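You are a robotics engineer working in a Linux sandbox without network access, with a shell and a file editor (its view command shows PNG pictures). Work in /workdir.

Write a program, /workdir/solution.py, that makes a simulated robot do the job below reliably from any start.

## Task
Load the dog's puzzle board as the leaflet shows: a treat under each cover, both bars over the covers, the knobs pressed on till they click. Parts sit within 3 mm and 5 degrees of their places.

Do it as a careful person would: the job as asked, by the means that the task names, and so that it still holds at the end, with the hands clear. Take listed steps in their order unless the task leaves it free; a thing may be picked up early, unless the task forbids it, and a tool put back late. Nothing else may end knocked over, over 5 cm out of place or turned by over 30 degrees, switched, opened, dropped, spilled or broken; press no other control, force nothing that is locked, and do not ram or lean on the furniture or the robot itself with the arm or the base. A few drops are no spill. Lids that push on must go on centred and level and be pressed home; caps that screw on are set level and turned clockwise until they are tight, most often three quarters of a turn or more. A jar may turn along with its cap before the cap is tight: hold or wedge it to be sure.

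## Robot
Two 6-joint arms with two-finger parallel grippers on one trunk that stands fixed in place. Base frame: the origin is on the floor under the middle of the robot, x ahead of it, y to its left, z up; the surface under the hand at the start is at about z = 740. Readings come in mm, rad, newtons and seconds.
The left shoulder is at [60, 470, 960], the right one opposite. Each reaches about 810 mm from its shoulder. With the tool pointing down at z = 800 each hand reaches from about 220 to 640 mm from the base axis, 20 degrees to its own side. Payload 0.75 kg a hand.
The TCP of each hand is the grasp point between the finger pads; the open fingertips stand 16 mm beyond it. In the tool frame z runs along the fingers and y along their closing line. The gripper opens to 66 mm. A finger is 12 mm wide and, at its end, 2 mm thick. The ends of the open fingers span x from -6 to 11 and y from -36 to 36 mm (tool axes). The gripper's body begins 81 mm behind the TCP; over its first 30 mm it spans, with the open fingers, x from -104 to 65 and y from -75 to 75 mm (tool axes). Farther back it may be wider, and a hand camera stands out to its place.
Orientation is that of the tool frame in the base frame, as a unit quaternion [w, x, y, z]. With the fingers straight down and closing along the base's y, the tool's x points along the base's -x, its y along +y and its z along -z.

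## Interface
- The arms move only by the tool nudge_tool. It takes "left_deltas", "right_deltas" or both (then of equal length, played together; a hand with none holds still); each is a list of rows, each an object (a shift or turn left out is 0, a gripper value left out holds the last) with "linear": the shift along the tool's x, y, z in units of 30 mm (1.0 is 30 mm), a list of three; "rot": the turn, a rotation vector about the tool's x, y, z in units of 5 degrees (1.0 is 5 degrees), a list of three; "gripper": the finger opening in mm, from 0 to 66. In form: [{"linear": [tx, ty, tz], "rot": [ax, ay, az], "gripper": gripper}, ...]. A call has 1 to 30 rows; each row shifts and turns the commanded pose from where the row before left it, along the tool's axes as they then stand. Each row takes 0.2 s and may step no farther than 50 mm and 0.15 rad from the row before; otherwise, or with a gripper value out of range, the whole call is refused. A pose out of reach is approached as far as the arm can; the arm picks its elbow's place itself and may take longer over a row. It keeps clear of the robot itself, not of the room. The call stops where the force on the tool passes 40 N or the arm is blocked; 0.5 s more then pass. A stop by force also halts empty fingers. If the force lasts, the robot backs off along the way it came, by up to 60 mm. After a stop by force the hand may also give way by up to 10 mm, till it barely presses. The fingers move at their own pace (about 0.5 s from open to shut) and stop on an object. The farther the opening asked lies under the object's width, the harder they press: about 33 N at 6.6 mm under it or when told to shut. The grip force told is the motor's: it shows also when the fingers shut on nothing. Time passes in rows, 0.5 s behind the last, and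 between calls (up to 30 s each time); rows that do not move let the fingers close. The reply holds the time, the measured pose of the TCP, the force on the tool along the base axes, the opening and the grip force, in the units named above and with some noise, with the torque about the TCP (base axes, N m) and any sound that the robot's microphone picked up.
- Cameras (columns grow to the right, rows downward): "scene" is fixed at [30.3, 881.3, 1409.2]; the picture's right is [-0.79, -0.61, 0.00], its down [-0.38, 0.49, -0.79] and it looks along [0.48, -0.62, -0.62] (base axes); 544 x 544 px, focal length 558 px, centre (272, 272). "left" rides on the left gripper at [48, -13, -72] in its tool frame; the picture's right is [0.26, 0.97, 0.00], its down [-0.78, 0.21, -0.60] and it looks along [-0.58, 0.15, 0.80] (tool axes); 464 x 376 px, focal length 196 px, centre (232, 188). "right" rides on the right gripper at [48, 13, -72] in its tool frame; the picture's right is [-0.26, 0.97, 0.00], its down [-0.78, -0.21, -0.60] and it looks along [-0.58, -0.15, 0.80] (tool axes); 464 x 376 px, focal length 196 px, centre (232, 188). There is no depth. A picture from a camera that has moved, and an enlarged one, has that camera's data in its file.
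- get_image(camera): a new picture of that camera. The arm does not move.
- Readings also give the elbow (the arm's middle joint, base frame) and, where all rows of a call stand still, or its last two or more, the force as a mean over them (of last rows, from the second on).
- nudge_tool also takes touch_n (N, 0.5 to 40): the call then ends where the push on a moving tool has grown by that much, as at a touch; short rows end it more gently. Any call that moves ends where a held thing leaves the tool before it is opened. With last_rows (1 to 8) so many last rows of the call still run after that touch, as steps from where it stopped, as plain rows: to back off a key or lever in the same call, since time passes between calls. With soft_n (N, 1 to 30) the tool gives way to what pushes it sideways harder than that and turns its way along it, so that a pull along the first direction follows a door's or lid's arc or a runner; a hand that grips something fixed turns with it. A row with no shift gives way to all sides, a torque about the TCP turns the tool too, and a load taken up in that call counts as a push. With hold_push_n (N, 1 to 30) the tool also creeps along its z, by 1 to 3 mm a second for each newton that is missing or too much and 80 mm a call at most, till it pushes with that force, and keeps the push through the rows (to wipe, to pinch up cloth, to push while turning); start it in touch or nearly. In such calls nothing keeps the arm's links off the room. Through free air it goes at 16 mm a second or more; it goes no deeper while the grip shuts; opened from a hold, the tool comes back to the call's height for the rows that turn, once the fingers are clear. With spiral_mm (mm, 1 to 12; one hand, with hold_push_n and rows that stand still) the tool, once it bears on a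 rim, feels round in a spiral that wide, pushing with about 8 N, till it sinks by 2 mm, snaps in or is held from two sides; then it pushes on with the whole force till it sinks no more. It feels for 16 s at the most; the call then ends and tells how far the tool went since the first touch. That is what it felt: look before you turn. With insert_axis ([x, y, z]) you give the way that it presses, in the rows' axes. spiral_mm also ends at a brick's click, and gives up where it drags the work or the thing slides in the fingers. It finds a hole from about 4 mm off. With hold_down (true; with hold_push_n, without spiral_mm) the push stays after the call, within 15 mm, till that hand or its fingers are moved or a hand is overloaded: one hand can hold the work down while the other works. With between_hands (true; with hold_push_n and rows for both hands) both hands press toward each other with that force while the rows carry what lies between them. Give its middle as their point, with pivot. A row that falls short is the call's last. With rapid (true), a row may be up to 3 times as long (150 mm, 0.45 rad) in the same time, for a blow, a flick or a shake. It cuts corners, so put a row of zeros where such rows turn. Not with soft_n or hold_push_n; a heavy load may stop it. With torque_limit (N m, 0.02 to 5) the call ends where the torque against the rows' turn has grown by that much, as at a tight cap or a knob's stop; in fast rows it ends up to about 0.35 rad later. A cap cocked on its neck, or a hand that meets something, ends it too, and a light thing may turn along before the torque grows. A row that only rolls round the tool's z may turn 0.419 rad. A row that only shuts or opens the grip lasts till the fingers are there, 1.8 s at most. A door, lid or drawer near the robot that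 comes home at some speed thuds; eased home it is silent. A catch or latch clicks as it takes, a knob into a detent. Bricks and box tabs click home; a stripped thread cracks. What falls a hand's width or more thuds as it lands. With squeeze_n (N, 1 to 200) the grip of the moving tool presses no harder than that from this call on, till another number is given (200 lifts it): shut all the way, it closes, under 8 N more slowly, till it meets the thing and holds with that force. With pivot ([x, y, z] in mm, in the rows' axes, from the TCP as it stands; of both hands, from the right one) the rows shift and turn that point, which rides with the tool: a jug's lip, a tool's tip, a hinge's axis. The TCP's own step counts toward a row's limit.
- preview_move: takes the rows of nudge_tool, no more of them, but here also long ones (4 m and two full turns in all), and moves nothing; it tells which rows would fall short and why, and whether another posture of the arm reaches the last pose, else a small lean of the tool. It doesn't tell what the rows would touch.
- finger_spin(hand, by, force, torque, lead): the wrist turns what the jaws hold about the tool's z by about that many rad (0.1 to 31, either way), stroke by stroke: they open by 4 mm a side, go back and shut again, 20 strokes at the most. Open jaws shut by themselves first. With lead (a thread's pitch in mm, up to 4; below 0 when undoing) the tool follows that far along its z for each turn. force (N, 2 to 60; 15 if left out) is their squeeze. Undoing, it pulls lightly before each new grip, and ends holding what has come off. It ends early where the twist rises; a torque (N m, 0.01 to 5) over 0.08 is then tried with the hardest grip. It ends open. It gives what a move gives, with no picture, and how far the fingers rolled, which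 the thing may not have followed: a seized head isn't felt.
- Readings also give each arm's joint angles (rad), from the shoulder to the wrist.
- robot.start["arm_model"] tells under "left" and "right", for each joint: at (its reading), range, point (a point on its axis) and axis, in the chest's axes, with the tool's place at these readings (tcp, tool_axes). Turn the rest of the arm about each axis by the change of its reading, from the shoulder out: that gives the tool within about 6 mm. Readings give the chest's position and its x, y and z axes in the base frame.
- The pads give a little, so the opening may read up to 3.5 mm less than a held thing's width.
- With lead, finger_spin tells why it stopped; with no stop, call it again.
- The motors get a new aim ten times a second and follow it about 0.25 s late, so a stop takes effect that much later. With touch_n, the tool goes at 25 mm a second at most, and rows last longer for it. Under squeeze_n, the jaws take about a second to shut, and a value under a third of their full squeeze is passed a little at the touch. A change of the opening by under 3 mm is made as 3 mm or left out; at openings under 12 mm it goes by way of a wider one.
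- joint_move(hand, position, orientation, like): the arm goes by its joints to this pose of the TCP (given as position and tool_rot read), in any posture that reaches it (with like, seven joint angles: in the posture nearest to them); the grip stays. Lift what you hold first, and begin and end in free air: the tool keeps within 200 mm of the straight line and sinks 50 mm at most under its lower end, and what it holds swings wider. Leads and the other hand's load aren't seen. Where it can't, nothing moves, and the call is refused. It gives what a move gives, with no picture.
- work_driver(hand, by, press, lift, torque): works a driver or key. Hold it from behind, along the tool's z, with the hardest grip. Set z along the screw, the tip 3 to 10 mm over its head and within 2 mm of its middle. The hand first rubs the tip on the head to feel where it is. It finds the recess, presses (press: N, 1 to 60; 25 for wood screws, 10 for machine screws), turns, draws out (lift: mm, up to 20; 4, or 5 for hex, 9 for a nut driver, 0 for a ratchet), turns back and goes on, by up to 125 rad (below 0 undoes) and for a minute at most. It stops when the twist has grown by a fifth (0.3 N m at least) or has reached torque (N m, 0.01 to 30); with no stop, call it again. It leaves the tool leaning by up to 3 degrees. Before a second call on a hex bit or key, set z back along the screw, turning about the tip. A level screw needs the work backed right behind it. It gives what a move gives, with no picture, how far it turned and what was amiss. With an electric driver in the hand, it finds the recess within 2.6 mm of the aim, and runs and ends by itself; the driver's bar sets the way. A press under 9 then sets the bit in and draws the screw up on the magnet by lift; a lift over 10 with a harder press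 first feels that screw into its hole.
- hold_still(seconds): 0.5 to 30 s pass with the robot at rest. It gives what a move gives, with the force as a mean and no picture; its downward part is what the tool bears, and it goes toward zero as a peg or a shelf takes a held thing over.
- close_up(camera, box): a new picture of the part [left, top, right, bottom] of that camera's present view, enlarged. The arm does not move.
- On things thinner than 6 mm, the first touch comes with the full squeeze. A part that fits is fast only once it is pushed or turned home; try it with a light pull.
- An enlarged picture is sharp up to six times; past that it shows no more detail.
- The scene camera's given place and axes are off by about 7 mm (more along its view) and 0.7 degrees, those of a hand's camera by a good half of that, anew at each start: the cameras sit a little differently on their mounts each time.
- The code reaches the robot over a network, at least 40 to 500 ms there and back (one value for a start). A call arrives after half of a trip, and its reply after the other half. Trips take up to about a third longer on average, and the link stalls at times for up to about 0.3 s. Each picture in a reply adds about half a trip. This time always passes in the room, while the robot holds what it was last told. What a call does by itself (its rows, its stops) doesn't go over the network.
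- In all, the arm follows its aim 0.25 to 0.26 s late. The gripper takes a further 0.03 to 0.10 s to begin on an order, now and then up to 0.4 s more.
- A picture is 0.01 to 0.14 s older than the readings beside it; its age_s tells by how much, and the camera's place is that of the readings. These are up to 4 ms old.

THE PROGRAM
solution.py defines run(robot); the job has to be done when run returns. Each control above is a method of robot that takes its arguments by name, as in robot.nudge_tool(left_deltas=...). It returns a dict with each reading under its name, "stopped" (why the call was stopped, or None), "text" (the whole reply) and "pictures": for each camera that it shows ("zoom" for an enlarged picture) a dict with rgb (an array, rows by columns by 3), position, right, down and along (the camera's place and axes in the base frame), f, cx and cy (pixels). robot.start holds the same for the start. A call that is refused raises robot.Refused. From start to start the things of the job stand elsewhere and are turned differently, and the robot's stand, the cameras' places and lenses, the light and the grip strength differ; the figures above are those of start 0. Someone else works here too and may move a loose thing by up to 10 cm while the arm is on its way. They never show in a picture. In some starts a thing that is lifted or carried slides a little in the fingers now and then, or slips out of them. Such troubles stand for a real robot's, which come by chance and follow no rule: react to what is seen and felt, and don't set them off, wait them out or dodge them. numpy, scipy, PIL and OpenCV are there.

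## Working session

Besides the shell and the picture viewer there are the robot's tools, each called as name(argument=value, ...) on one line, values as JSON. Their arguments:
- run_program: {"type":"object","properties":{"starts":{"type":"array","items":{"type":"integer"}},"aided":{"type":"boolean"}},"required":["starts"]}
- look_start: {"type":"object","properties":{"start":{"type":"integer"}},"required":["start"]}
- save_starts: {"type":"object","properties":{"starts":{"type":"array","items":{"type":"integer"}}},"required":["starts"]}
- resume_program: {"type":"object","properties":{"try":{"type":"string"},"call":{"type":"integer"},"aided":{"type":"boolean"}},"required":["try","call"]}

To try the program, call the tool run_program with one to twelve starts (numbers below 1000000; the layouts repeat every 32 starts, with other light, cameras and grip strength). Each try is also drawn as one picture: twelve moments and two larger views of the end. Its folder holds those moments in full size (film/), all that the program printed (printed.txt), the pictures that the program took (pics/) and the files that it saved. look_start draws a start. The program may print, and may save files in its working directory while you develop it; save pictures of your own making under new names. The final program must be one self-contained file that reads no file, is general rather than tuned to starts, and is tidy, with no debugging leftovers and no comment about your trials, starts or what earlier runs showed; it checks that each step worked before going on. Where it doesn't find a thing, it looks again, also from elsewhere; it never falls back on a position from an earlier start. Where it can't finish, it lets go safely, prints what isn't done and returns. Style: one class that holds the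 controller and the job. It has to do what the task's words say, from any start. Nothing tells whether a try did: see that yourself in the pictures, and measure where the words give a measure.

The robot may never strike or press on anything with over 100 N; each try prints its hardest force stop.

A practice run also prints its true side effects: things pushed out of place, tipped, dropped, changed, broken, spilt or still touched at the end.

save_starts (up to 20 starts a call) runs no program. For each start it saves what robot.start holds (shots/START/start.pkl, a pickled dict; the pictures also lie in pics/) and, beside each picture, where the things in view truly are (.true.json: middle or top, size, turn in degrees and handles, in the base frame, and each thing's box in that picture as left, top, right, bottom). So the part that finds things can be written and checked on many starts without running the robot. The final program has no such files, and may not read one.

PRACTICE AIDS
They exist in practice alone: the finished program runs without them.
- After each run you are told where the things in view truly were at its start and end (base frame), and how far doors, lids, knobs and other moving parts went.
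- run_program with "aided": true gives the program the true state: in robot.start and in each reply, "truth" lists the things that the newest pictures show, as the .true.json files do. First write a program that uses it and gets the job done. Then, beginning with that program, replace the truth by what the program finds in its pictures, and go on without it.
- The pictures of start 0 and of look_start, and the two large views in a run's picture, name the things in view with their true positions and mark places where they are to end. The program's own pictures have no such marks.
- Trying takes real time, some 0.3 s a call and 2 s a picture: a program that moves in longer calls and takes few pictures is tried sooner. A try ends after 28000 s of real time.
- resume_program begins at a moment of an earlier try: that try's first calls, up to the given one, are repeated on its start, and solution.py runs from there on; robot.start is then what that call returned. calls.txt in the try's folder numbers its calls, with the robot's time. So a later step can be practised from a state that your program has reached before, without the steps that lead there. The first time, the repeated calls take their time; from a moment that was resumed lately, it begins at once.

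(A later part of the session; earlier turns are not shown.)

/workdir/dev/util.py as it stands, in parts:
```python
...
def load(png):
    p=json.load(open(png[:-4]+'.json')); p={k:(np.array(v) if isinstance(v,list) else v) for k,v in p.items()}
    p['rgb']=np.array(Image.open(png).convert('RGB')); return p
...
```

View /workdir/start0/pics/000_scene.png

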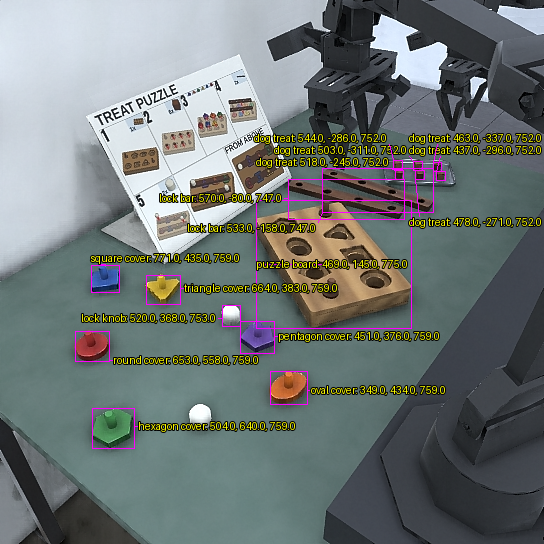

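```bash
cd /workdir && ls runs runs/016_start3 && cat runs/016_start3/printed.txt && grep -E "WELL|SETBACK|RESULT|FIT|APPROACH|TEXT|DRAG" runs/016_start3/log.txt | cut -c1-220 | head -120; cat shots/0/pics/*scene.true.json | head -c 2500; cat dev/tail_spiral.py dev/g3.py
```

```text
runs:
002_start0
003_start0
004_start0
005_start3
006_start1
007_start0
007_start1
007_start4
007_start5
007_start7
007_start8
008_start4
008_start5
009_start5
010_start1
010_start8
011_start8
012_start10
012_start7
013_start10
014_start10
014_start4
015_start10
015_start4
016_start14
016_start3
016_start5
016_start7
017_start7
018_start7
019_start3
020_start3

runs/016_start3:
calls.txt
film
film.png
log.pkl
log.txt
pics
printed.txt
solution.py
the board is not to be seen
the board is not to be seen
the board is not to be seen
the board is not to be seen
the pentagon cover does not sit right
the pentagon cover did not go in
cpu 53 t 1150.0 fitted 16
DRAG board [533.7  55.7 740.3] -90 222.75856637964205 (array([-104.5,  -44.0]), array([-135.2,   36.2,    0.0]))
[63] APPROACH board left at [533.7  55.7 740.3] -90 lean 0 gap 0 t 157.5
DRAG board [441.6 106.2 741.3] -72 176.55101768687348 (array([ 48.2, -45.2]), array([-112.6,   65.0,    0.0]))
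[78] APPROACH board left at [441.6 106.2 741.3] -72 lean 0 gap 0 t 212.9
DRAG board [357.6 139.2 741.1] -89 168.17350558044137 (array([ 48.3, -44.5]), array([-52.0, -30.0,   0.0]))
[93] APPROACH board left at [357.6 139.2 741.1] -89 lean 0 gap 0 t 242.4
DRAG board [319.8 114.3 741.0] -91 128.5156701344529 (array([-27.8, -44.5]), array([-20.7, -77.3,   0.0]))
[107] APPROACH board left at [319.8 114.3 741.0] -91 lean 0 gap 0 t 267.4
DRAG board [306.6  47.5 741.0] -82 64.19830514083887 None
[121] APPROACH treat right at [ 556.6 -362.0  744.2] 1 lean 0 gap 39 t 293.2
[132] FIT treat right [ 46.0 -46.0   8.0] lean 0
   [150] WELL [ 46.0 -46.0] score 1.00 share 1.00 [-1.3 -0.8 -0.2 -0.0 -0.1  1.6]
[150] APPROACH treat right at [ 463.8 -342.3  744.5] 6 lean 0 gap 39 t 343.6
[162] FIT treat right [106.0  46.0   8.0] lean 0
   [165] WELL [30.0 46.0] score 0.71 share 0.24 [ 1.6 -4.7 -0.6  0.0  0.0 13.9]
   [177] WELL [30.0 46.0] score 0.69 share 0.47 [ 4.9 -3.5 -1.2  0.0  0.0  1.2]
   [177] WELL [106.0  46.0] score 1.00 share 1.00 [-1.9 -0.2 -0.1 -0.0 -0.0 -0.5]
[177] APPROACH treat right at [ 521.3 -305.2  744.3] -10 lean 10 gap 39 t 389.3
[189] FIT treat right [-30.0 -46.0   8.0] lean 11
   [204] WELL [-30.0 -46.0] score 1.00 share 1.00 [-1.9  0.8  0.9 -0.0 -0.1  0.3]
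[204] APPROACH treat right at [ 567.6 -317.1  744.4] -20 lean 10 gap 39 t 434.8
[215] FIT treat right [30.0 46.0  8.0] lean 10
[219] SETBACK the board is not to be seen
[219] FIT treat right [30.0 46.0  8.0] lean 10
[223] SETBACK the board is not to be seen
[223] FIT treat right [30.0 46.0  8.0] lean 10
[227] SETBACK the board is not to be seen
[227] FIT treat right [30.0 46.0  8.0] lean 10
   [248] WELL [30.0 46.0] score 1.00 share 1.00 [-3.3 -0.2  0.6  0.1 -0.0 -0.1]
[248] APPROACH treat right at [ 510.4 -353.0  744.3] 1 lean 25 gap 39 t 508.6
[259] FIT treat right [-106.0  -46.0    8.0] lean 25
   [261] WELL [-106.0  -46.0] score 0.52 share 0.52 [ 3.3 -1.3  0.2 -0.0  0.2 21.4]
   [272] WELL [-106.0  -46.0] score 0.94 share 0.94 [-3.6 -0.3  0.9 -0.0 -0.2  0.7]
[272] APPROACH treat right at [ 474.7 -294.5  744.4] -7 lean 20 gap 39 t 549.7
[283] FIT treat right [-46.0  46.0   8.0] lean 20
   [285] WELL [-46.0  46.0] score 0.60 share 0.60 [ 2.8 -0.6  0.7 -0.0  0.3 -8.1]
   [299] WELL [-46.0  46.0] score 0.98 share 0.98 [-1.2 -0.5  0.4  0.1 -0.2  0.3]
[299] APPROACH square cover left at [442.6 359.2 740.0] -26 lean 0 gap 36 t 594.6
[312] FIT square cover left [-30.0 -46.0  30.0] lean 1
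   RESULT square cover [-0.9 -0.5  1.1 -0.6  1.1  0.9]
[326] APPROACH triangle cover left at [540.5 420.7 738.8] 21 lean 0 gap 36 t 641.1
[337] FIT triangle cover left [ 46.0 -46.0  30.0] lean 1
   RESULT triangle cover [-0.6  0.5 -0.0  0.6 -1.1  0.5]
[349] APPROACH oval cover left at [485.4 560.8 738.4] 175 lean 0 gap 36 t 679.9
[361] FIT oval cover left [30.0 46.0 30.0] lean 3
   RESULT oval cover [-0.2  0.2 -0.4 -0.8 -0.3  1.7]
[379] APPROACH round cover left at [588.8 296.3 738.8] 6 lean 5 gap 36 t 728.9
[391] FIT round cover left [-106.0  -46.0   30.0] lean 4
[393] SETBACK the board is not to be seen
[393] FIT round cover left [-106.0  -46.0   30.0] lean 4
   RESULT round cover [ 0.8 -0.4  0.4  1.0  1.7  1.0]
[407] APPROACH pentagon cover left at [336.2 467.9 739.5] 9 lean 5 gap 36 t 772.6
[419] FIT pentagon cover left [-46.0  46.0  30.0] lean 6
   RESULT pentagon cover [ 0.1  0.5 -0.6  1.9 -4.6  0.2]
[431] SETBACK the pentagon cover does not sit right
[431] APPROACH pentagon cover left at [344.5  98.3 769.3] -10 lean 0 gap 36 t 810.4
[442] FIT pentagon cover left [-46.0  46.0  30.0] lean 2
[451] SETBACK the pentagon cover did not go in
[451] FIT pentagon cover left [-46.0  46.0  30.0] lean 4
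   RESULT pentagon cover [-0.4 -0.3  1.3 -1.4  2.1 -0.2]
[471] APPROACH hexagon cover left at [647.1 449.9 739.2] 30 lean 15 gap 36 t 868.9
[483] FIT hexagon cover left [106.0  46.0  30.0] lean 15
   RESULT hexagon cover [-0.5  0.4  1.2  1.6  1.5  0.8]
[497] APPROACH bar right at [ 495.0 -140.5  740.1] 174 lean 0 gap 54 t 912.2
[509] FIT bar right [  5.0 -46.0  44.0] lean 1
   RESULT bar [ 1.2  1.4 -0.4  0.7  0.1 -0.2]
[523] APPROACH bar right at [ 549.2 -205.1  737.8] 179 lean 10 gap 42 t 960.6
[534] FIT bar right [-5.0 46.0 44.0] lean 11
   RESULT bar [ 1.9  0.4  1.0 -0.7 -0.4  0.6]
[554] APPROACH knob left at [674.6 319.3 739.6] 1 lean 20 gap 52 t 1009.4
[567] FIT knob left [116.0 -46.0  58.0] lean 21
   RESULT knob [-0.6  0.1 -0.7  1.2 -1.2 -0.1]
[592] APPROACH knob left at [745.1 376.0 739.3] 5 lean 30 gap 52 t 1075.4
[605] FIT knob left [-116.0   46.0   58.0] lean 30
   RESULT knob [-2.8  0.1  1.5 -1.3 -0.2  0.2]
{"time_s": 0.0, "things": [{"name": "puzzle board", "centre": [469.0, 145.0, 775.0], "size": [300.0, 190.0, 70.0], "yaw": -33.0, "tilt": 0, "foot_top_z": [740.0, 810.0], "box": [256, 200, 411, 328]}, {"name": "dog treat", "centre": [437.0, -296.0, 752.0], "size": [17.0, 17.0, 17.0], "yaw": -51.0, "tilt": 0, "foot_top_z": [744.0, 761.0], "box": [436, 171, 445, 180]}, {"name": "dog treat", "centre": [463.0, -337.0, 752.0], "size": [17.0, 17.0, 17.0], "yaw": -70.0, "tilt": 0, "foot_top_z": [744.0, 761.0], "box": [433, 162, 441, 171]}, {"name": "dog treat", "centre": [478.0, -271.0, 752.0], "size": [17.0, 17.0, 17.0], "yaw": -54.0, "tilt": 0, "foot_top_z": [744.0, 761.0], "box": [415, 170, 424, 179]}, {"name": "dog treat", "centre": [503.0, -311.0, 752.0], "size": [17.0, 17.0, 17.0], "yaw": -43.0, "tilt": 0, "foot_top_z": [744.0, 761.0], "box": [413, 161, 422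, 170]}, {"name": "dog treat", "centre": [518.0, -245.0, 752.0], "size": [17.0, 17.0, 17.0], "yaw": -63.0, "tilt": 0, "foot_top_z": [744.0, 761.0], "box": [395, 170, 403, 179]}, {"name": "dog treat", "centre": [544.0, -286.0, 752.0], "size": [17.0, 17.0, 17.0], "yaw": -48.0, "tilt": 0, "foot_top_z": [744.0, 761.0], "box": [393, 160, 402, 169]}, {"name": "round cover", "centre": [653.0, 558.0, 759.0], "size": [52.0, 52.0, 38.0], "yaw": 33.0, "tilt": 0, "foot_top_z": [740.0, 778.0], "box": [75, 331, 109, 361]}, {"name": "square cover", "centre": [771.0, 435.0, 759.0], "size": [47.0, 47.0, 38.0], "yaw": 139.0, "tilt": 0, "foot_top_z": [740.0, 778.0], "box": [91, 265, 119, 292]}, {"name": "triangle cover", "centre": [664.0, 383.0, 759.0], "size": [61.0, 53.0, 38.0], "yaw": 167.0, "tilt": 0, "foot_top_z": [740.0, 778.0], "box": [146, 275, 180, 304]}, {"name": "hexagon cover", "centre": [504.0, 640.0, 759.0], "size": [59.0, 51.0, 38.0], "yaw": -110.0, "tilt": 0, "foot_top_z": [740.0, 778.0], "box": [92, 408, 134, 448]}, {"name": "oval cover", "centre": [349.0, 434.0, 759.0], "size": [62.0, 42.0, 38.0], "yaw": -105.0, "tilt": 0, "foot_top_z": [740.0, 778.0], "box": [270, 371, 307, 404]}, {"name": "pentagon cover", "centre": [451.0, 376.0, 759.0], "size": [56.0, 53.0, 38.0], "yaw": 173.0, "tilt": 0, "foot_top_z": [740.0, 778.0], "box": [240, 321, 274, 353]}, {"name": "lock bar", "centre": [570.0, -80.0, 747.0], "size": [270.0, 32.0, 14.0], "yaw": 10.0, "tilt": 0, "foot_top_z": [740.0, 754.0], "box": [288, 179, 404, 219]}, {"name": "lock bar", "centre": [533.0, -158.0, 747.0], "size": [270.0, 32.0, 14.0], "yaw": -1class X(Dev):
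    def fit(self,arm,seat):
        part, kind = arm.held, arm.held.kind
        if kind is KNOB: raise KeyError
        log(f'[{self.n}] FIT {part.name} {arm.hand}',seat[:3,3],f'lean {180-tilt(arm.hold)/DEGREE:.0f}')
        off=np.eye(4)
        def over(height): return off@raised(self.board.pose @ seat, height) @ inv(arm.hold)
        def measure(least):
            view = self.look(arm); self.gauge(arm, view, least); self.refit(view, self.board, (8, 2, .7, 3),.55)
        def state(tag): log(tag,dg(to_twist(inv(self.board.pose@seat)@self.tool(arm)@arm.hold)),'world',(self.tool(arm)@arm.hold-self.board.pose@seat)[:3,3],'F',arm.force,'t',self.reply['t'])
        def height(): return (self.tool(arm) @ arm.hold - self.board.pose @ seat)[2, 3]
        self.travel(arm, over(kind.entry + 40)); measure(.7)
        for trial in range(3):
            a=self.dice.uniform(0,7); r=(2.5,3.5,3)[trial]+1.5*(kind is BAR); off=np.eye(4)
            self.glide(arm, [over(kind.entry + 15)], 10); measure(.9)
            off=shift(r*np.cos(a),r*np.sin(a),0)
            point = arm.hold[:3, 3]
            self.descend(arm, over(kind.entry + 4), point)
            self.settle(arm, over(max(height(), kind.entry + 4)), point, 1.1)
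            state('BEFORE')
            self.descend(arm, over(kind.release), point, kind.entry); state('DOWN')
            if height()>3:
                self.call('nudge_tool',hold_push_n=8,insert_axis=(-self.tool(arm)[2,:3]).tolist(),spiral_mm=4,**{arm.hand+'_deltas':[{}]*5})
                state('SPIRAL'); self.anchor(arm); measure(.7); state('SEEN')
            if trial<2: self.rise(arm,kind.entry+15)
        if height() > kind.release + 3:
            self.rise(arm, kind.entry + 20)
            raise RuntimeError(f'the {part.name} did not go in')
        self.let_go(arm)
        self.inspect(self.look(arm), part, seat)
def run(robot):
    d=begin(robot,X)
    try: d.work()
    except Exception as e: print('ERR',traceback.format_exc()[-200:]); log('ERR',e)
    end(d)
exec(open('dev/replay.py').read())
def holes(hs,solids=()):
    K=Record(**vars(BAR)); K.rims=[rim('brown', ring(ellipse(9.5,9.5), 0, 14, h)[::-1], 1.) for h in hs]; K.solids=solids; return K
ENDS=holes([BAR_HOLES[0],BAR_HOLES[3]],BAR.solids); MID=holes(BAR_HOLES[1:3]); MID.pitch=1.5
for run in ['016_start3','016_start5','016_start7','016_start14']:
    d,L=restore(run); N=sorted(d.V); th=next(d.V[n]['things'] for n in N if d.V[n]['things'][13][1] is not None)
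    for k in (13,14):
        p=th[k][1]; print(run,k,p[:3,3])
        for n in N[:28]:
            v=getview(d,n); S=scr(d,[(a,b) for i,(a,b,c) in enumerate(th) if i!=k and b is not None])
            f=track([v],ENDS,p,standing(5,1.5,.5,3),COARSE[2:],S)
            if f.visible<.9 or f.score<.75: continue
            g=[track([v],MID,f.pose@turn(2,y),standing(.01,.01,.01,.01),(2.5,),S) for y in (0,np.pi)]
            w=[track([v],BAR,f.pose@turn(2,y),standing(5,1.5,.5,3),FINE,S) for y in (0,np.pi)]
            print(f'    {n} vis {f.visible:.2f} sc {f.score:.2f} dist {norm((v.pose-p)[:3,3]):.0f} dx {(inv(p)@f.pose)[0,3]:5.1f} mid {g[0].score:.2f} {g[1].score:.2f} whole {w[0].score:.2f} {w[1].score:.2f}')
```

```bash
cd /workdir && grep -h "TEXT" runs/01[6-9]*/log.txt runs/020*/log.txt | sed -E 's/\[[0-9]+\]//; s/[0-9]+\.?[0-9]*/N/g' | sort | uniq -c | sort -rn | cut -c1-330 | head -30; grep -B8 -A3 "left the tool" runs/016*/log.txt | cut -c1-210 | head -70; python3 - <<'E'
import json,glob
for s in range(16):
    T={}
    for f in glob.glob(f'shots/{s}/pics/*true.json'):
        for t in json.load(open(f))['things']: T[t['name']]=t
    print(s,[(n,t['centre'],t['size'],t['yaw']) for n,t in T.items() if not any(k in n for k in('cover','treat','knob','bar'))])
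E
```

```text
      5     TEXT stopped in row N (left hand): it sank and bears again, or is held from two sides; the commanded pose is now the measured one | the left tool went since the first touch: [-N, N, -N] | stopped in row N (left hand): it sank and bears again, or is held from two sides; the commanded pose is now the measured one ["lef
      5     TEXT stopped in row N (left hand): it sank and bears again, or is held from two sides; the commanded pose is now the measured one | the left tool went since the first touch: [-N, -N, -N] | stopped in row N (left hand): it sank and bears again, or is held from two sides; the commanded pose is now the measured one ["le
      3     TEXT stopped in row N (right hand): it sank and bears again, or is held from two sides; the commanded pose is now the measured one | the right tool went since the first touch: [N, -N, -N] | stopped in row N (right hand): it sank and bears again, or is held from two sides; the commanded pose is now the measured one ["
      3     TEXT stopped in row N (left hand): it sank and bears again, or is held from two sides; the commanded pose is now the measured one | the left tool went since the first touch: [N, -N, -N] | stopped in row N (left hand): it sank and bears again, or is held from two sides; the commanded pose is now the measured one ["lef
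      2     TEXT stopped in row N (left hand): the force on the tool passed its limit at N N (the readings are from after the stop); the commanded pose is now the measured one | left joints allow a turn about the tool's z of: [N, -N] stops so far: N, the hardest at N N stopped in row N (left hand): the force on the tool passed i
      1     TEXT stopped in row N (right hand): the held thing left the tool; the commanded pose is now the measured one | stopped in row N (right hand): the held thing left the tool; the commanded pose is now the measured one ["right joints allow a turn about the tool's z of", 'stopped in row N (right hand)']
      1     TEXT stopped in row N (right hand): the held thing left the tool; the commanded pose is now the measured one | right joints allow a turn about the tool's z of: [N, -N] stopped in row N (right hand): the held thing left the tool; the commanded pose is now the measured one
      1     TEXT stopped in row N (left hand): the held thing left the tool; the commanded pose is now the measured one | left joints allow a turn about the tool's z of: [N, -N] stops so far: N, the hardest at N N stopped in row N (left hand): the held thing left the tool; the commanded pose is now the measured one
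      1     TEXT stopped in row N (left hand): it sank and bears again, or is held from two sides; the commanded pose is now the measured one | the left tool went since the first touch: [N, N, -N] | stopped in row N (left hand): it sank and bears again, or is held from two sides; the commanded pose is now the measured one ["left
      1     TEXT stopped in row N (left hand): it sank and bears again, or is held from two sides; the commanded pose is now the measured one | the left tool went since the first touch: [-N, N, -N] | heard: snap | stopped in row N (left hand): it sank and bears again, or is held from two sides; the commanded pose is now the meas
      1     TEXT None | the left tool went since the first touch: [N, -N, -N] ["left joints allow a turn about the tool's z of", 'the left tool went since the first touch']
      1     TEXT None | the left tool went since the first touch: [-N, N, -N] ["left joints allow a turn about the tool's z of", 'the left tool went since the first touch']
      1     TEXT None | the left tool went since the first touch: [-N, -N, -N] ["left joints allow a turn about the tool's z of", 'the left tool went since the first touch']
      1     TEXT None | heard: snap ["left joints allow a turn about the tool's z of", 'heard']
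runs/016_start5/log.txt-      [487] trim [-1.4 -0.3 -4.4 -0.2 -0.3  0.1] -> [ 0.6 -0.4  0.7 -0.2 -0.2 -0.0] dq [  1.9   4.9  11.7  -6.2 -17.6   7.4] daim [  0.0   7.8   0.0   8.7  -0.9 -10.8] F [1.0 0.0 2.0]
runs/016_start5/log.txt-      [488] trim [ 0.6 -0.4 -8.6 -0.2 -0.2 -0.0] -> [ 1.4 -0.5  1.5 -0.2 -0.4 -0.1] dq [ -0.0  19.6   1.2  -2.1 -18.2   4.0] daim [  0.0  17.9   0.0 -16.9 -18.0  18.5] F [2.0 1.0 1.0]
runs/016_start5/log.txt-      [489] trim [ 1.4 -0.5 -7.2 -0.2 -0.4 -0.1] -> [ 0.1  1.8  0.0  0.1 -0.1  0.1] dq [ -2.1  15.2   0.3 -19.0 -15.1  17.0] daim [  0.0  15.7   0.0 -16.3 -19.5  15.7] F [0.0 0.0 1.0]
runs/016_start5/log.txt-   arrived [-0.1  1.8 -0.0 -0.1 -0.1  0.1]
runs/016_start5/log.txt-      [490] grip 0 -> 31.4 25.4 moved [ 0.3 -0.8 -0.6]
runs/016_start5/log.txt-      [491] glide right miss [-1.6 -0.5  0.5] q [ 0.5  0.7  1.4 -0.2  0.7 -2.5] dq [ 0.7 -7.5 13.2 -2.8 -8.9  0.5] way [-1.0 -1.0 -1.0  1.0  1.0 -1.0]
runs/016_start5/log.txt-   [492] refit bar True score 0.80 share 0.70 n2 moved [ 0.2 -2.3 -0.7 -1.5 -0.0 -0.1] z 47.2
runs/016_start5/log.txt-[492] FIT bar right [-5.0 46.0 44.0] lean 20
runs/016_start5/log.txt:   [494] TEXT stopped in row 13 (right hand): the held thing left the tool; the commanded pose is now the measured one | right joints allow a turn about the tool's z of: [1.396, -4.538] 
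runs/016_start5/log.txt:[496] SETBACK the right arm was stopped: stopped in row 13 (right hand): the held thing left the tool; the commanded pose is now the measured one
runs/016_start5/log.txt-[497] SETBACK the bar is not where it was
runs/016_start5/log.txt-      [498] glide right miss [-0.5 -2.9 -1.3] q [-0.2 -0.2  2.1 -0.0  1.2 -0.0] dq [-11.2   4.4   0.1   1.7  -1.2 -13.8] way [-1.0 -1.0  1.0 -1.0  1.0 -1.0]
runs/016_start5/log.txt-      [499] glide left miss [-1.7  0.3 -3.9] q [0.4 0.2 1.5 0.0 1.4 0.3] dq [ 4.2  0.1 13.2 -4.0 -9.7  7.7] way [ 1.0  1.0 -1.0  1.0  1.0  1.0]
--
runs/016_start7/log.txt-[608] SETBACK the board is not to be seen
runs/016_start7/log.txt-[608] FIT knob left [-116.0   46.0   58.0] lean 14
runs/016_start7/log.txt-      [609] glide left miss [2.1 0.5 1.0] q [-1.1  0.4  1.8  0.1  0.8 -0.7] dq [ 2.6  1.0 -5.7  5.0  8.1 -4.4] way [-1.0  1.0  1.0  1.0 -1.0 -1.0]
runs/016_start7/log.txt-   [610] refit knob True score 0.99 share 1.06 n1 moved [-10.9   1.9   0.1   0.2   3.1   0.1] z 107.0
runs/016_start7/log.txt-   [610] refit board False score 0.29 share 0.14 n2 moved [-11.6   0.8  -3.6   0.1   1.1   2.5] z -5.0
runs/016_start7/log.txt-[610] SETBACK the board is not to be seen
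runs/016_start7/log.txt-[611] SETBACK the knob is not where it was
runs/016_start7/log.txt-[611] APPROACH knob left at [619.3 316.4 740.4] -8 lean 5 gap 52 t 1029.4
runs/016_start7/log.txt:   [612] TEXT stopped in row 10 (left hand): the held thing left the tool; the commanded pose is now the measured one | left joints allow a turn about the tool's z of: [3.491, -2.618] st
runs/016_start7/log.txt:[614] SETBACK the left arm was stopped: stopped in row 10 (left hand): the held thing left the tool; the commanded pose is now the measured one
0 [('puzzle board', [469.0, 145.0, 775.0], [300.0, 190.0, 70.0], -33.0)]
1 [('puzzle board', [465.0, 49.0, 775.0], [300.0, 190.0, 70.0], -27.0)]
2 [('puzzle board', [527.0, -41.0, 775.0], [300.0, 190.0, 70.0], 4.0)]
3 [('puzzle board', [540.0, 58.0, 775.0], [300.0, 190.0, 70.0], -90.0)]
4 [('puzzle board', [398.0, -10.0, 775.0], [300.0, 190.0, 70.0], 107.0)]
5 [('puzzle board', [451.0, -32.0, 775.0], [300.0, 190.0, 70.0], -76.0)]
6 [('puzzle board', [554.0, 65.0, 775.0], [300.0, 190.0, 70.0], -99.0)]
7 [('puzzle board', [465.0, -26.0, 775.0], [300.0, 190.0, 70.0], 0.0)]
8 [('puzzle board', [373.0, 99.0, 775.0], [300.0, 190.0, 70.0], 90.0)]
9 [('puzzle board', [514.0, -34.0, 775.0], [300.0, 190.0, 70.0], 10.0)]
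10 [('puzzle board', [464.0, 16.0, 775.0], [300.0, 190.0, 70.0], -161.0)]
11 [('puzzle board', [534.0, 5.0, 775.0], [300.0, 190.0, 70.0], 171.0)]
12 [('puzzle board', [495.0, 70.0, 775.0], [300.0, 190.0, 70.0], -100.0)]
13 [('puzzle board', [489.0, 40.0, 775.0], [300.0, 190.0, 70.0], -164.0)]
14 [('puzzle board', [489.0, 38.0, 775.0], [300.0, 190.0, 70.0], 10.0)]
15 [('puzzle board', [461.0, -1.0, 775.0], [300.0, 190.0, 70.0], -170.0)]
```

View /workdir/runs/016_start3/film.png

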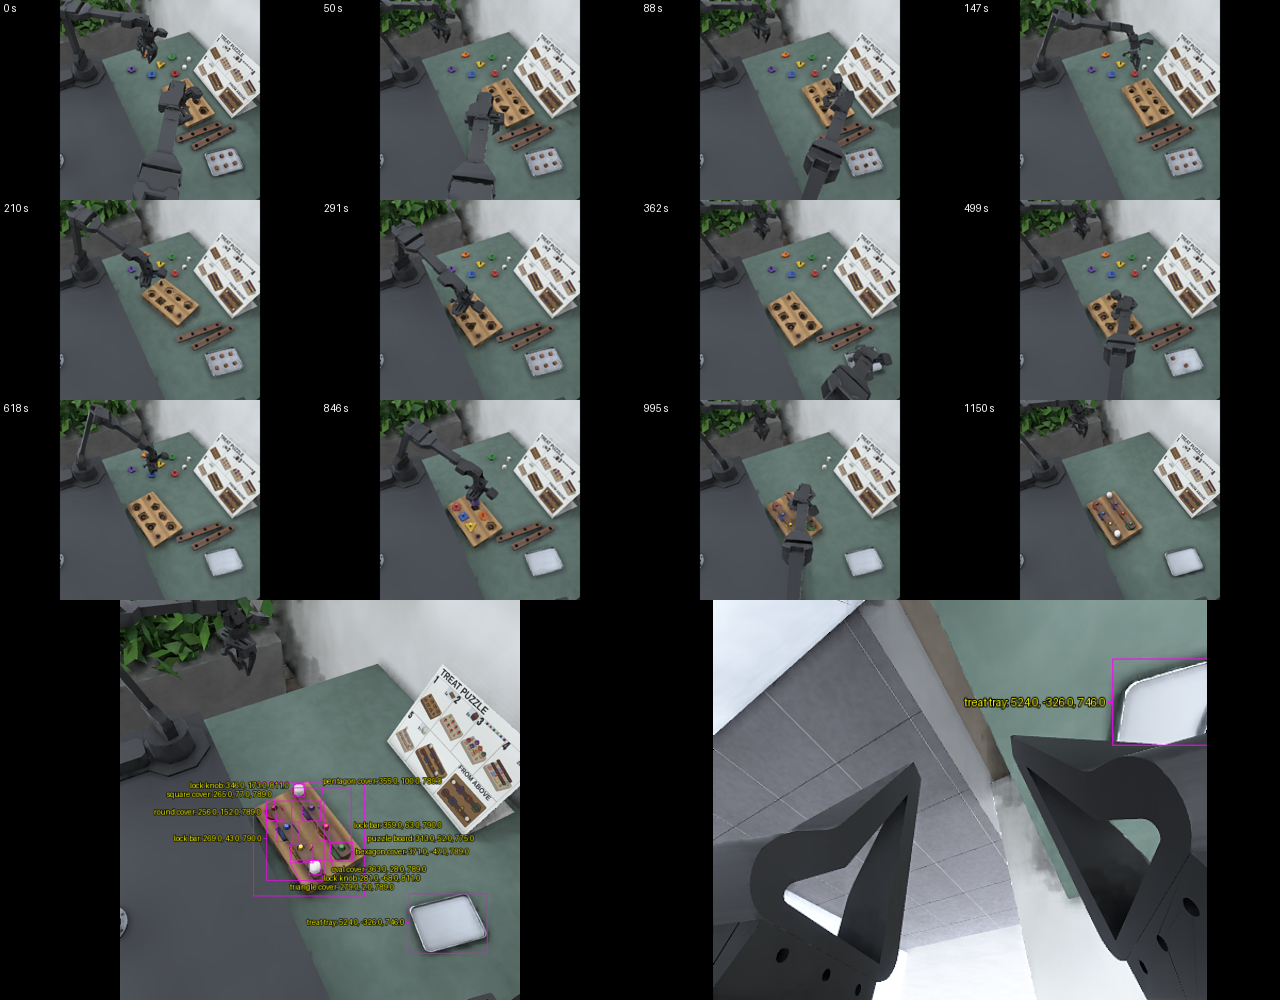

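```bash
cd /workdir && cat dev/tail_knob.py; grep -E "PRESS|SPIRAL|SEEN|DOWN|BEFORE|snap|TOP" runs/017_start7/log.txt runs/018_start7/log.txt runs/020_start3/log.txt | cut -c1-200 | head -50; cat dev/p1.py | head -40
```

```text
class X(Dev):
    def press(self,arm,goal):
        down=-self.tool(arm)[2,:3]
        for push in (10,18,26):
            b=self.tool(arm)
            r=self.call('nudge_tool',hold_push_n=push,insert_axis=down.tolist(),**({'spiral_mm':3} if push==10 else {}),**{arm.hand+'_deltas':[{}]*10})
            log('PUSH',push,self.tool(arm)[:3,3]-b[:3,3],to_twist(self.tool(arm)@inv(b))[3:]/DEGREE,arm.force,r.get(arm.hand+'_mean force'),'t',r['t']); log(r['text'])
            v=self.look(arm); h=arm.hold; self.gauge(arm,v); log('hold',dg(to_twist(inv(h)@arm.hold)),'off',dg(to_twist(inv(goal)@self.tool(arm))))
        self.anchor(arm)
def run(robot):
    d=begin(robot,X)
    try: d.work()
    except Exception as e: print('ERR',traceback.format_exc()[-900:]); log('ERR',e)
    end(d)
runs/020_start3/log.txt:BEFORE [ 1.9 -1.1 12.6 -0.6 -0.4  0.0] world [-0.8 -2.0 12.6] F [-0.5 -1.0  2.9] t 630.4
runs/020_start3/log.txt:DOWN [ 1.1 -0.5  0.4 -0.7 -0.0  0.0] world [-0.3 -1.1  0.4] F [-0.1  0.9  2.3] t 633.4
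runs/020_start3/log.txt:BEFORE [-3.8  0.0 13.5  0.6 -0.5  0.2] world [-0.4  3.9 13.4] F [ 1.0 -0.9  1.3] t 639.9
runs/020_start3/log.txt:DOWN [ 0.5 -0.4  5.6  0.6 -1.2 -0.4] world [-0.3 -0.6  5.6] F [-0.1  0.8  9.2] t 643.0
runs/020_start3/log.txt:SPIRAL [ 2.1  0.6 -0.8 -0.6 -0.1 -1.4] world [ 0.9 -2.0 -0.8] F [-8.0  8.1  6.9] t 660.1
runs/020_start3/log.txt:SEEN [-6.0 -1.0  6.0 -1.1  7.2  5.0] world [-1.7  5.8  6.0] F [-1.0  0.8 -0.4] t 661.2
runs/020_start3/log.txt:BEFORE [-0.5  2.9 14.1 -0.1  0.1  0.0] world [ 2.9  0.8 14.1] F [ 2.0 -4.3 -1.3] t 667.7
runs/020_start3/log.txt:DOWN [ 0.1  3.2  8.8 -0.1 -0.0 -0.1] world [3.2 0.3 8.8] F [-1.6 -0.6  4.2] t 670.5
runs/020_start3/log.txt:SPIRAL [ 0.0  1.1 -2.9  0.1 -0.4  0.6] world [ 1.1  0.1 -2.9] F [ 0.7 -0.3  2.5] t 683.1
runs/020_start3/log.txt:SEEN [-0.7  0.4 -0.5  1.0  0.4  0.3] world [ 0.3  0.7 -0.5] F [-0.2  1.2 -1.0] t 684.1
runs/020_start3/log.txt:BEFORE [-1.7 -2.8 13.8 -0.1  0.4  0.1] world [-2.9  1.3 13.8] F [-0.9  3.3  0.0] t 724.5
runs/020_start3/log.txt:DOWN [ 0.2 -0.5 -0.7  0.3  0.5 -0.3] world [-0.4 -0.2 -0.7] F [-2.0  4.8  2.1] t 728.7
runs/020_start3/log.txt:BEFORE [-1.0  3.3 13.7 -0.4  0.1 -0.0] world [ 3.2  1.5 13.7] F [ 1.4 -3.2 -2.3] t 739.0
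runs/020_start3/log.txt:DOWN [ 1.2  3.8  7.0 -0.3 -0.4 -0.0] world [ 4.0 -0.7  7.0] F [-3.1  4.4  8.1] t 742.2
runs/020_start3/log.txt:SPIRAL [ 2.0  0.1 -4.6 -0.8 -0.2  0.2] world [ 0.4 -2.0 -4.6] F [-0.7  2.4  1.9] t 755.7
runs/020_start3/log.txt:SEEN [ 1.8 -0.4 -0.8  1.7 -0.3  3.3] world [-0.2 -1.8 -0.8] F [0.4 0.7 0.0] t 756.8
runs/020_start3/log.txt:BEFORE [-2.9 -1.3 12.8 -0.3  0.3  0.4] world [-1.5  2.7 12.8] F [-0.2 -1.8  0.3] t 764.0
runs/020_start3/log.txt:DOWN [-0.3 -0.5  6.3 -0.1 -0.3 -0.1] world [-0.5  0.2  6.3] F [-1.0  1.2 10.0] t 767.1
runs/020_start3/log.txt:SPIRAL [ 1.4 -0.4 -0.4  0.4  0.8 -1.3] world [-0.2 -1.4 -0.4] F [-1.1  1.2  1.9] t 775.6
runs/020_start3/log.txt:SEEN [-0.1 -0.7  0.8 -1.8  0.6  0.9] world [-0.7  0.1  0.8] F [-1.2  1.7 -0.4] t 776.8
runs/020_start3/log.txt:BEFORE [-2.5  2.0 11.3  0.8  0.6  0.0] world [-1.5 -2.8 11.3] F [-1.2  2.3  0.4] t 816.6
runs/020_start3/log.txt:DOWN [-2.8  0.4  6.4  0.6  0.6 -0.0] world [ 0.1 -2.8  6.4] F [-4.3  7.4  8.6] t 819.5
runs/020_start3/log.txt:SPIRAL [-3.0  0.5  1.3  0.4  0.7  0.1] world [-0.0 -3.1  1.3] F [-0.7  0.0  2.7] t 827.2
runs/020_start3/log.txt:SEEN [-2.6  1.3  4.7  0.6  1.6 -5.8] world [-0.9 -2.8  4.7] F [-2.1  2.2 -0.3] t 828.2
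runs/020_start3/log.txt:BEFORE [ 1.4 -3.0 13.1 -0.1 -0.2  0.0] world [ 2.9  1.8 13.1] F [-2.0  2.3  1.1] t 836.6
runs/020_start3/log.txt:DOWN [-2.5 -4.5  8.0 -0.3  0.7  0.2] world [ 4.9 -1.9  8.0] F [-2.1  1.7  8.4] t 839.7
runs/020_start3/log.txt:SPIRAL [-2.1  0.8 -4.0 -0.3  0.3 -0.1] world [-0.6 -2.2 -4.0] F [ 0.5 -0.7  5.1] t 856.1
runs/020_start3/log.txt:SEEN [ 0.1  1.5 -0.4  1.9 -1.8 -7.8] world [-1.5 -0.2 -0.4] F [-0.7  1.6 -1.7] t 857.2
runs/020_start3/log.txt:BEFORE [ 1.5 -2.8 12.5 -0.3 -0.6 -0.1] world [ 2.7  1.8 12.5] F [-2.0  2.2  1.1] t 864.5
runs/020_start3/log.txt:DOWN [-2.1 -0.9  5.1 -0.0  0.1  0.4] world [ 1.2 -2.0  5.1] F [-3.1  2.7  9.9] t 867.6
runs/020_start3/log.txt:SPIRAL [-0.6  0.0  3.3  0.6 -0.1 -2.4] world [ 0.1 -0.6  3.3] F [-1.1  1.9  7.4] t 880.2
runs/020_start3/log.txt:SEEN [ 0.5  2.3  4.1  0.8 -1.5 -0.1] world [-2.3  0.1  4.1] F [-2.0  1.4  0.1] t 881.2
runs/020_start3/log.txt:BEFORE [ 1.3  2.2 14.2  0.5 -0.3 -0.1] world [-2.2  1.0 14.2] F [-2.8  3.4  0.6] t 892.0
runs/020_start3/log.txt:DOWN [-0.8  0.1  4.4 -0.1 -0.2  0.5] world [ 0.0 -0.8  4.4] F [-3.6  5.6 12.4] t 896.4
runs/020_start3/log.txt:SPIRAL [-1.3  0.8 -1.2 -0.4 -0.1  0.2] world [-0.6 -1.4 -1.2] F [ 2.1 -1.6  4.0] t 902.7
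runs/020_start3/log.txt:SEEN [ 1.0  2.4  1.2  1.1 -1.8 -5.2] world [-2.5  0.7  1.2] F [-1.5  3.5 -1.3] t 903.8
runs/020_start3/log.txt:BEFORE [ 3.1 -0.8 13.3 -0.0  0.1  0.1] world [ 0.5  3.2 13.3] F [ 3.8 -6.6 -0.9] t 909.7
runs/020_start3/log.txt:DOWN [ 2.5 -2.2  6.9 -0.1  0.3 -0.0] world [1.9 2.8 6.9] F [-1.9  3.2  9.8] t 912.8
runs/020_start3/log.txt:SPIRAL [-1.9 -1.1 -1.4  0.6  0.7  0.7] world [ 1.3 -1.8 -1.4] F [-1.6  2.1  1.9] t 929.2
runs/020_start3/log.txt:SEEN [ 0.6  2.3  3.1 -0.0 -0.9 -0.3] world [-2.3  0.3  3.1] F [-1.5  3.1 -0.8] t 930.2
runs/020_start3/log.txt:BEFORE [ 1.7  2.6 12.9 -0.2  0.3 -0.1] world [-2.7  1.3 13.0] F [ 1.2 -2.4 -1.3] t 940.0
runs/020_start3/log.txt:DOWN [-1.6  2.1  7.7 -0.1  1.0 -0.0] world [-1.8 -1.9  7.7] F [-4.0  8.4 10.5] t 943.2
runs/020_start3/log.txt:SPIRAL [-0.6  0.1 -0.6 -1.5  0.5  2.8] world [ 0.0 -0.6 -0.6] F [ 1.9 -1.7  7.5] t 950.1
runs/020_start3/log.txt:SEEN [ 1.8  3.1  2.1  0.6 -1.0 -1.5] world [-3.3  1.4  2.2] F [-1.6  2.3 -1.5] t 951.2
runs/020_start3/log.txt:BEFORE [-1.2 -2.6 12.6 -0.0  0.9  0.1] world [-2.7  0.1 12.7] F [-0.6  3.0  0.1] t 987.3
runs/020_start3/log.txt:DOWN [ 1.5 -1.4  2.9  0.1 -1.0  0.1] world [-0.7 -1.9  2.9] F [-1.9  0.7 15.1] t 991.6
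runs/020_start3/log.txt:BEFORE [-3.0  2.7 12.8  0.2 -0.2  0.1] world [ 1.6  3.8 12.8] F [ 0.7 -0.6  1.4] t 998.2
runs/020_start3/log.txt:DOWN [ 0.7 -0.4  0.2 -0.2 -0.6 -0.5] world [-0.1 -0.8  0.2] F [-3.1 -1.3  9.7] t 1003.6
runs/020_start3/log.txt:BEFORE [-2.5 -1.2 12.5  0.0  0.1  0.0] world [-1.8  1.8 12.6] F [ 0.5 -0.6  1.0] t 1013.3
runs/020_start3/log.txt:DOWN [-1.2 -0.4  1.2 -0.4 -0.1  0.0] world [-0.8  0.9  1.3] F [-0.5  4.6 14.6] t 1018.9
exec(open('dev/replay.py').read())
import json,time
def world(s):
    d=PuzzleLoader(Fake())
    things=[]
    for f in sorted(__import__('glob').glob(f'shots/{s}/pics/*true.json')):
        for t in json.load(open(f))['things']:
            if not any(norm(np.subtract(t['centre'],u['centre']))<3 for u in things): things.append(t)
    for t in things:
        P=shift(*t['centre'][:2],t['foot_top_z'][0])@turn(2,t['yaw']*DEGREE)
        n=t['name'].replace('dog ','').replace('lock ','').replace('puzzle ','')
        c=[p for p in [d.board]+d.parts if p.name==n and p.pose is None]
        if c: c[0].pose=P
    d.table=d.board.pose[2,3]
    bare=np.uint8((CELLS[...,0]>172)&(CELLS[...,0]<850)&(CELLS[...,1]>-480)&(CELLS[...,1]<720)&~((CELLS[...,0]>735)&(abs(CELLS[...,1])<205)))
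    for p in [d.board]+d.parts:
        if p.pose is not None: paint(bare,carry(p.pose,ring(p.kind.outline,30 if p.kind is TREAT else 5,0)),0)
    d.bare=bare>0
    for a in d.arms: a.gap=30
    return d
def simdrag(thing,pl):
    hole=(pl.grasp@np.r_[PAD,1])[:2]; start=carry(thing.pose,[*hole,0]); yaw=heading(thing.pose); n=40
    for k in range(n):
        lever=turn(2,yaw)[:3,:2]@hole; yaw+=np.cross(lever,pl.way/n)[2]/(thing.kind.outline[0,2]**2+norm(hole)**2)
    return shift(*(start+pl.way))@turn(2,yaw)@shift(*-hole,0)
def free(d,p):
    b=np.uint8(d.bare); paint(b,carry(p.pose,ring(p.kind.outline,8,0)),1); d.bare=b>0
if __name__=='__main__':
  for s in range(16):
    d=world(s); t=time.time()
    out=f'{s} board {d.board.pose[:2,3]} {heading(d.board.pose)/DEGREE:.0f} r={d.remoteness(d.board,*flat(d.board.pose)):.0f}'
    for _ in range(5):
        pl=d.choose_drag(d.board,WELLS,20)
        if not pl: break
        free(d,d.board); d.board.pose=simdrag(d.board,pl)
        out+=f' | {pl.arm.hand[0]} lean {180-tilt(pl.grasp)/DEGREE:.0f} {norm(pl.way):.0f}mm -> {d.board.pose[:2,3].round()} {heading(d.board.pose)/DEGREE:.0f} r={d.remoteness(d.board,*flat(d.board.pose)):.0f}'
    print(out,f'{time.time()-t:.1f}s'); out='    '; t=time.time()
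    for p in d.parts:
        if p.pose is None: out+=f' {p.name[:3]}:?'; continue
        F=d.fittings(p.kind)grep: runs/017_start7/log.txt: No such file or directory
grep: runs/018_start7/log.txt: No such file or directory
```

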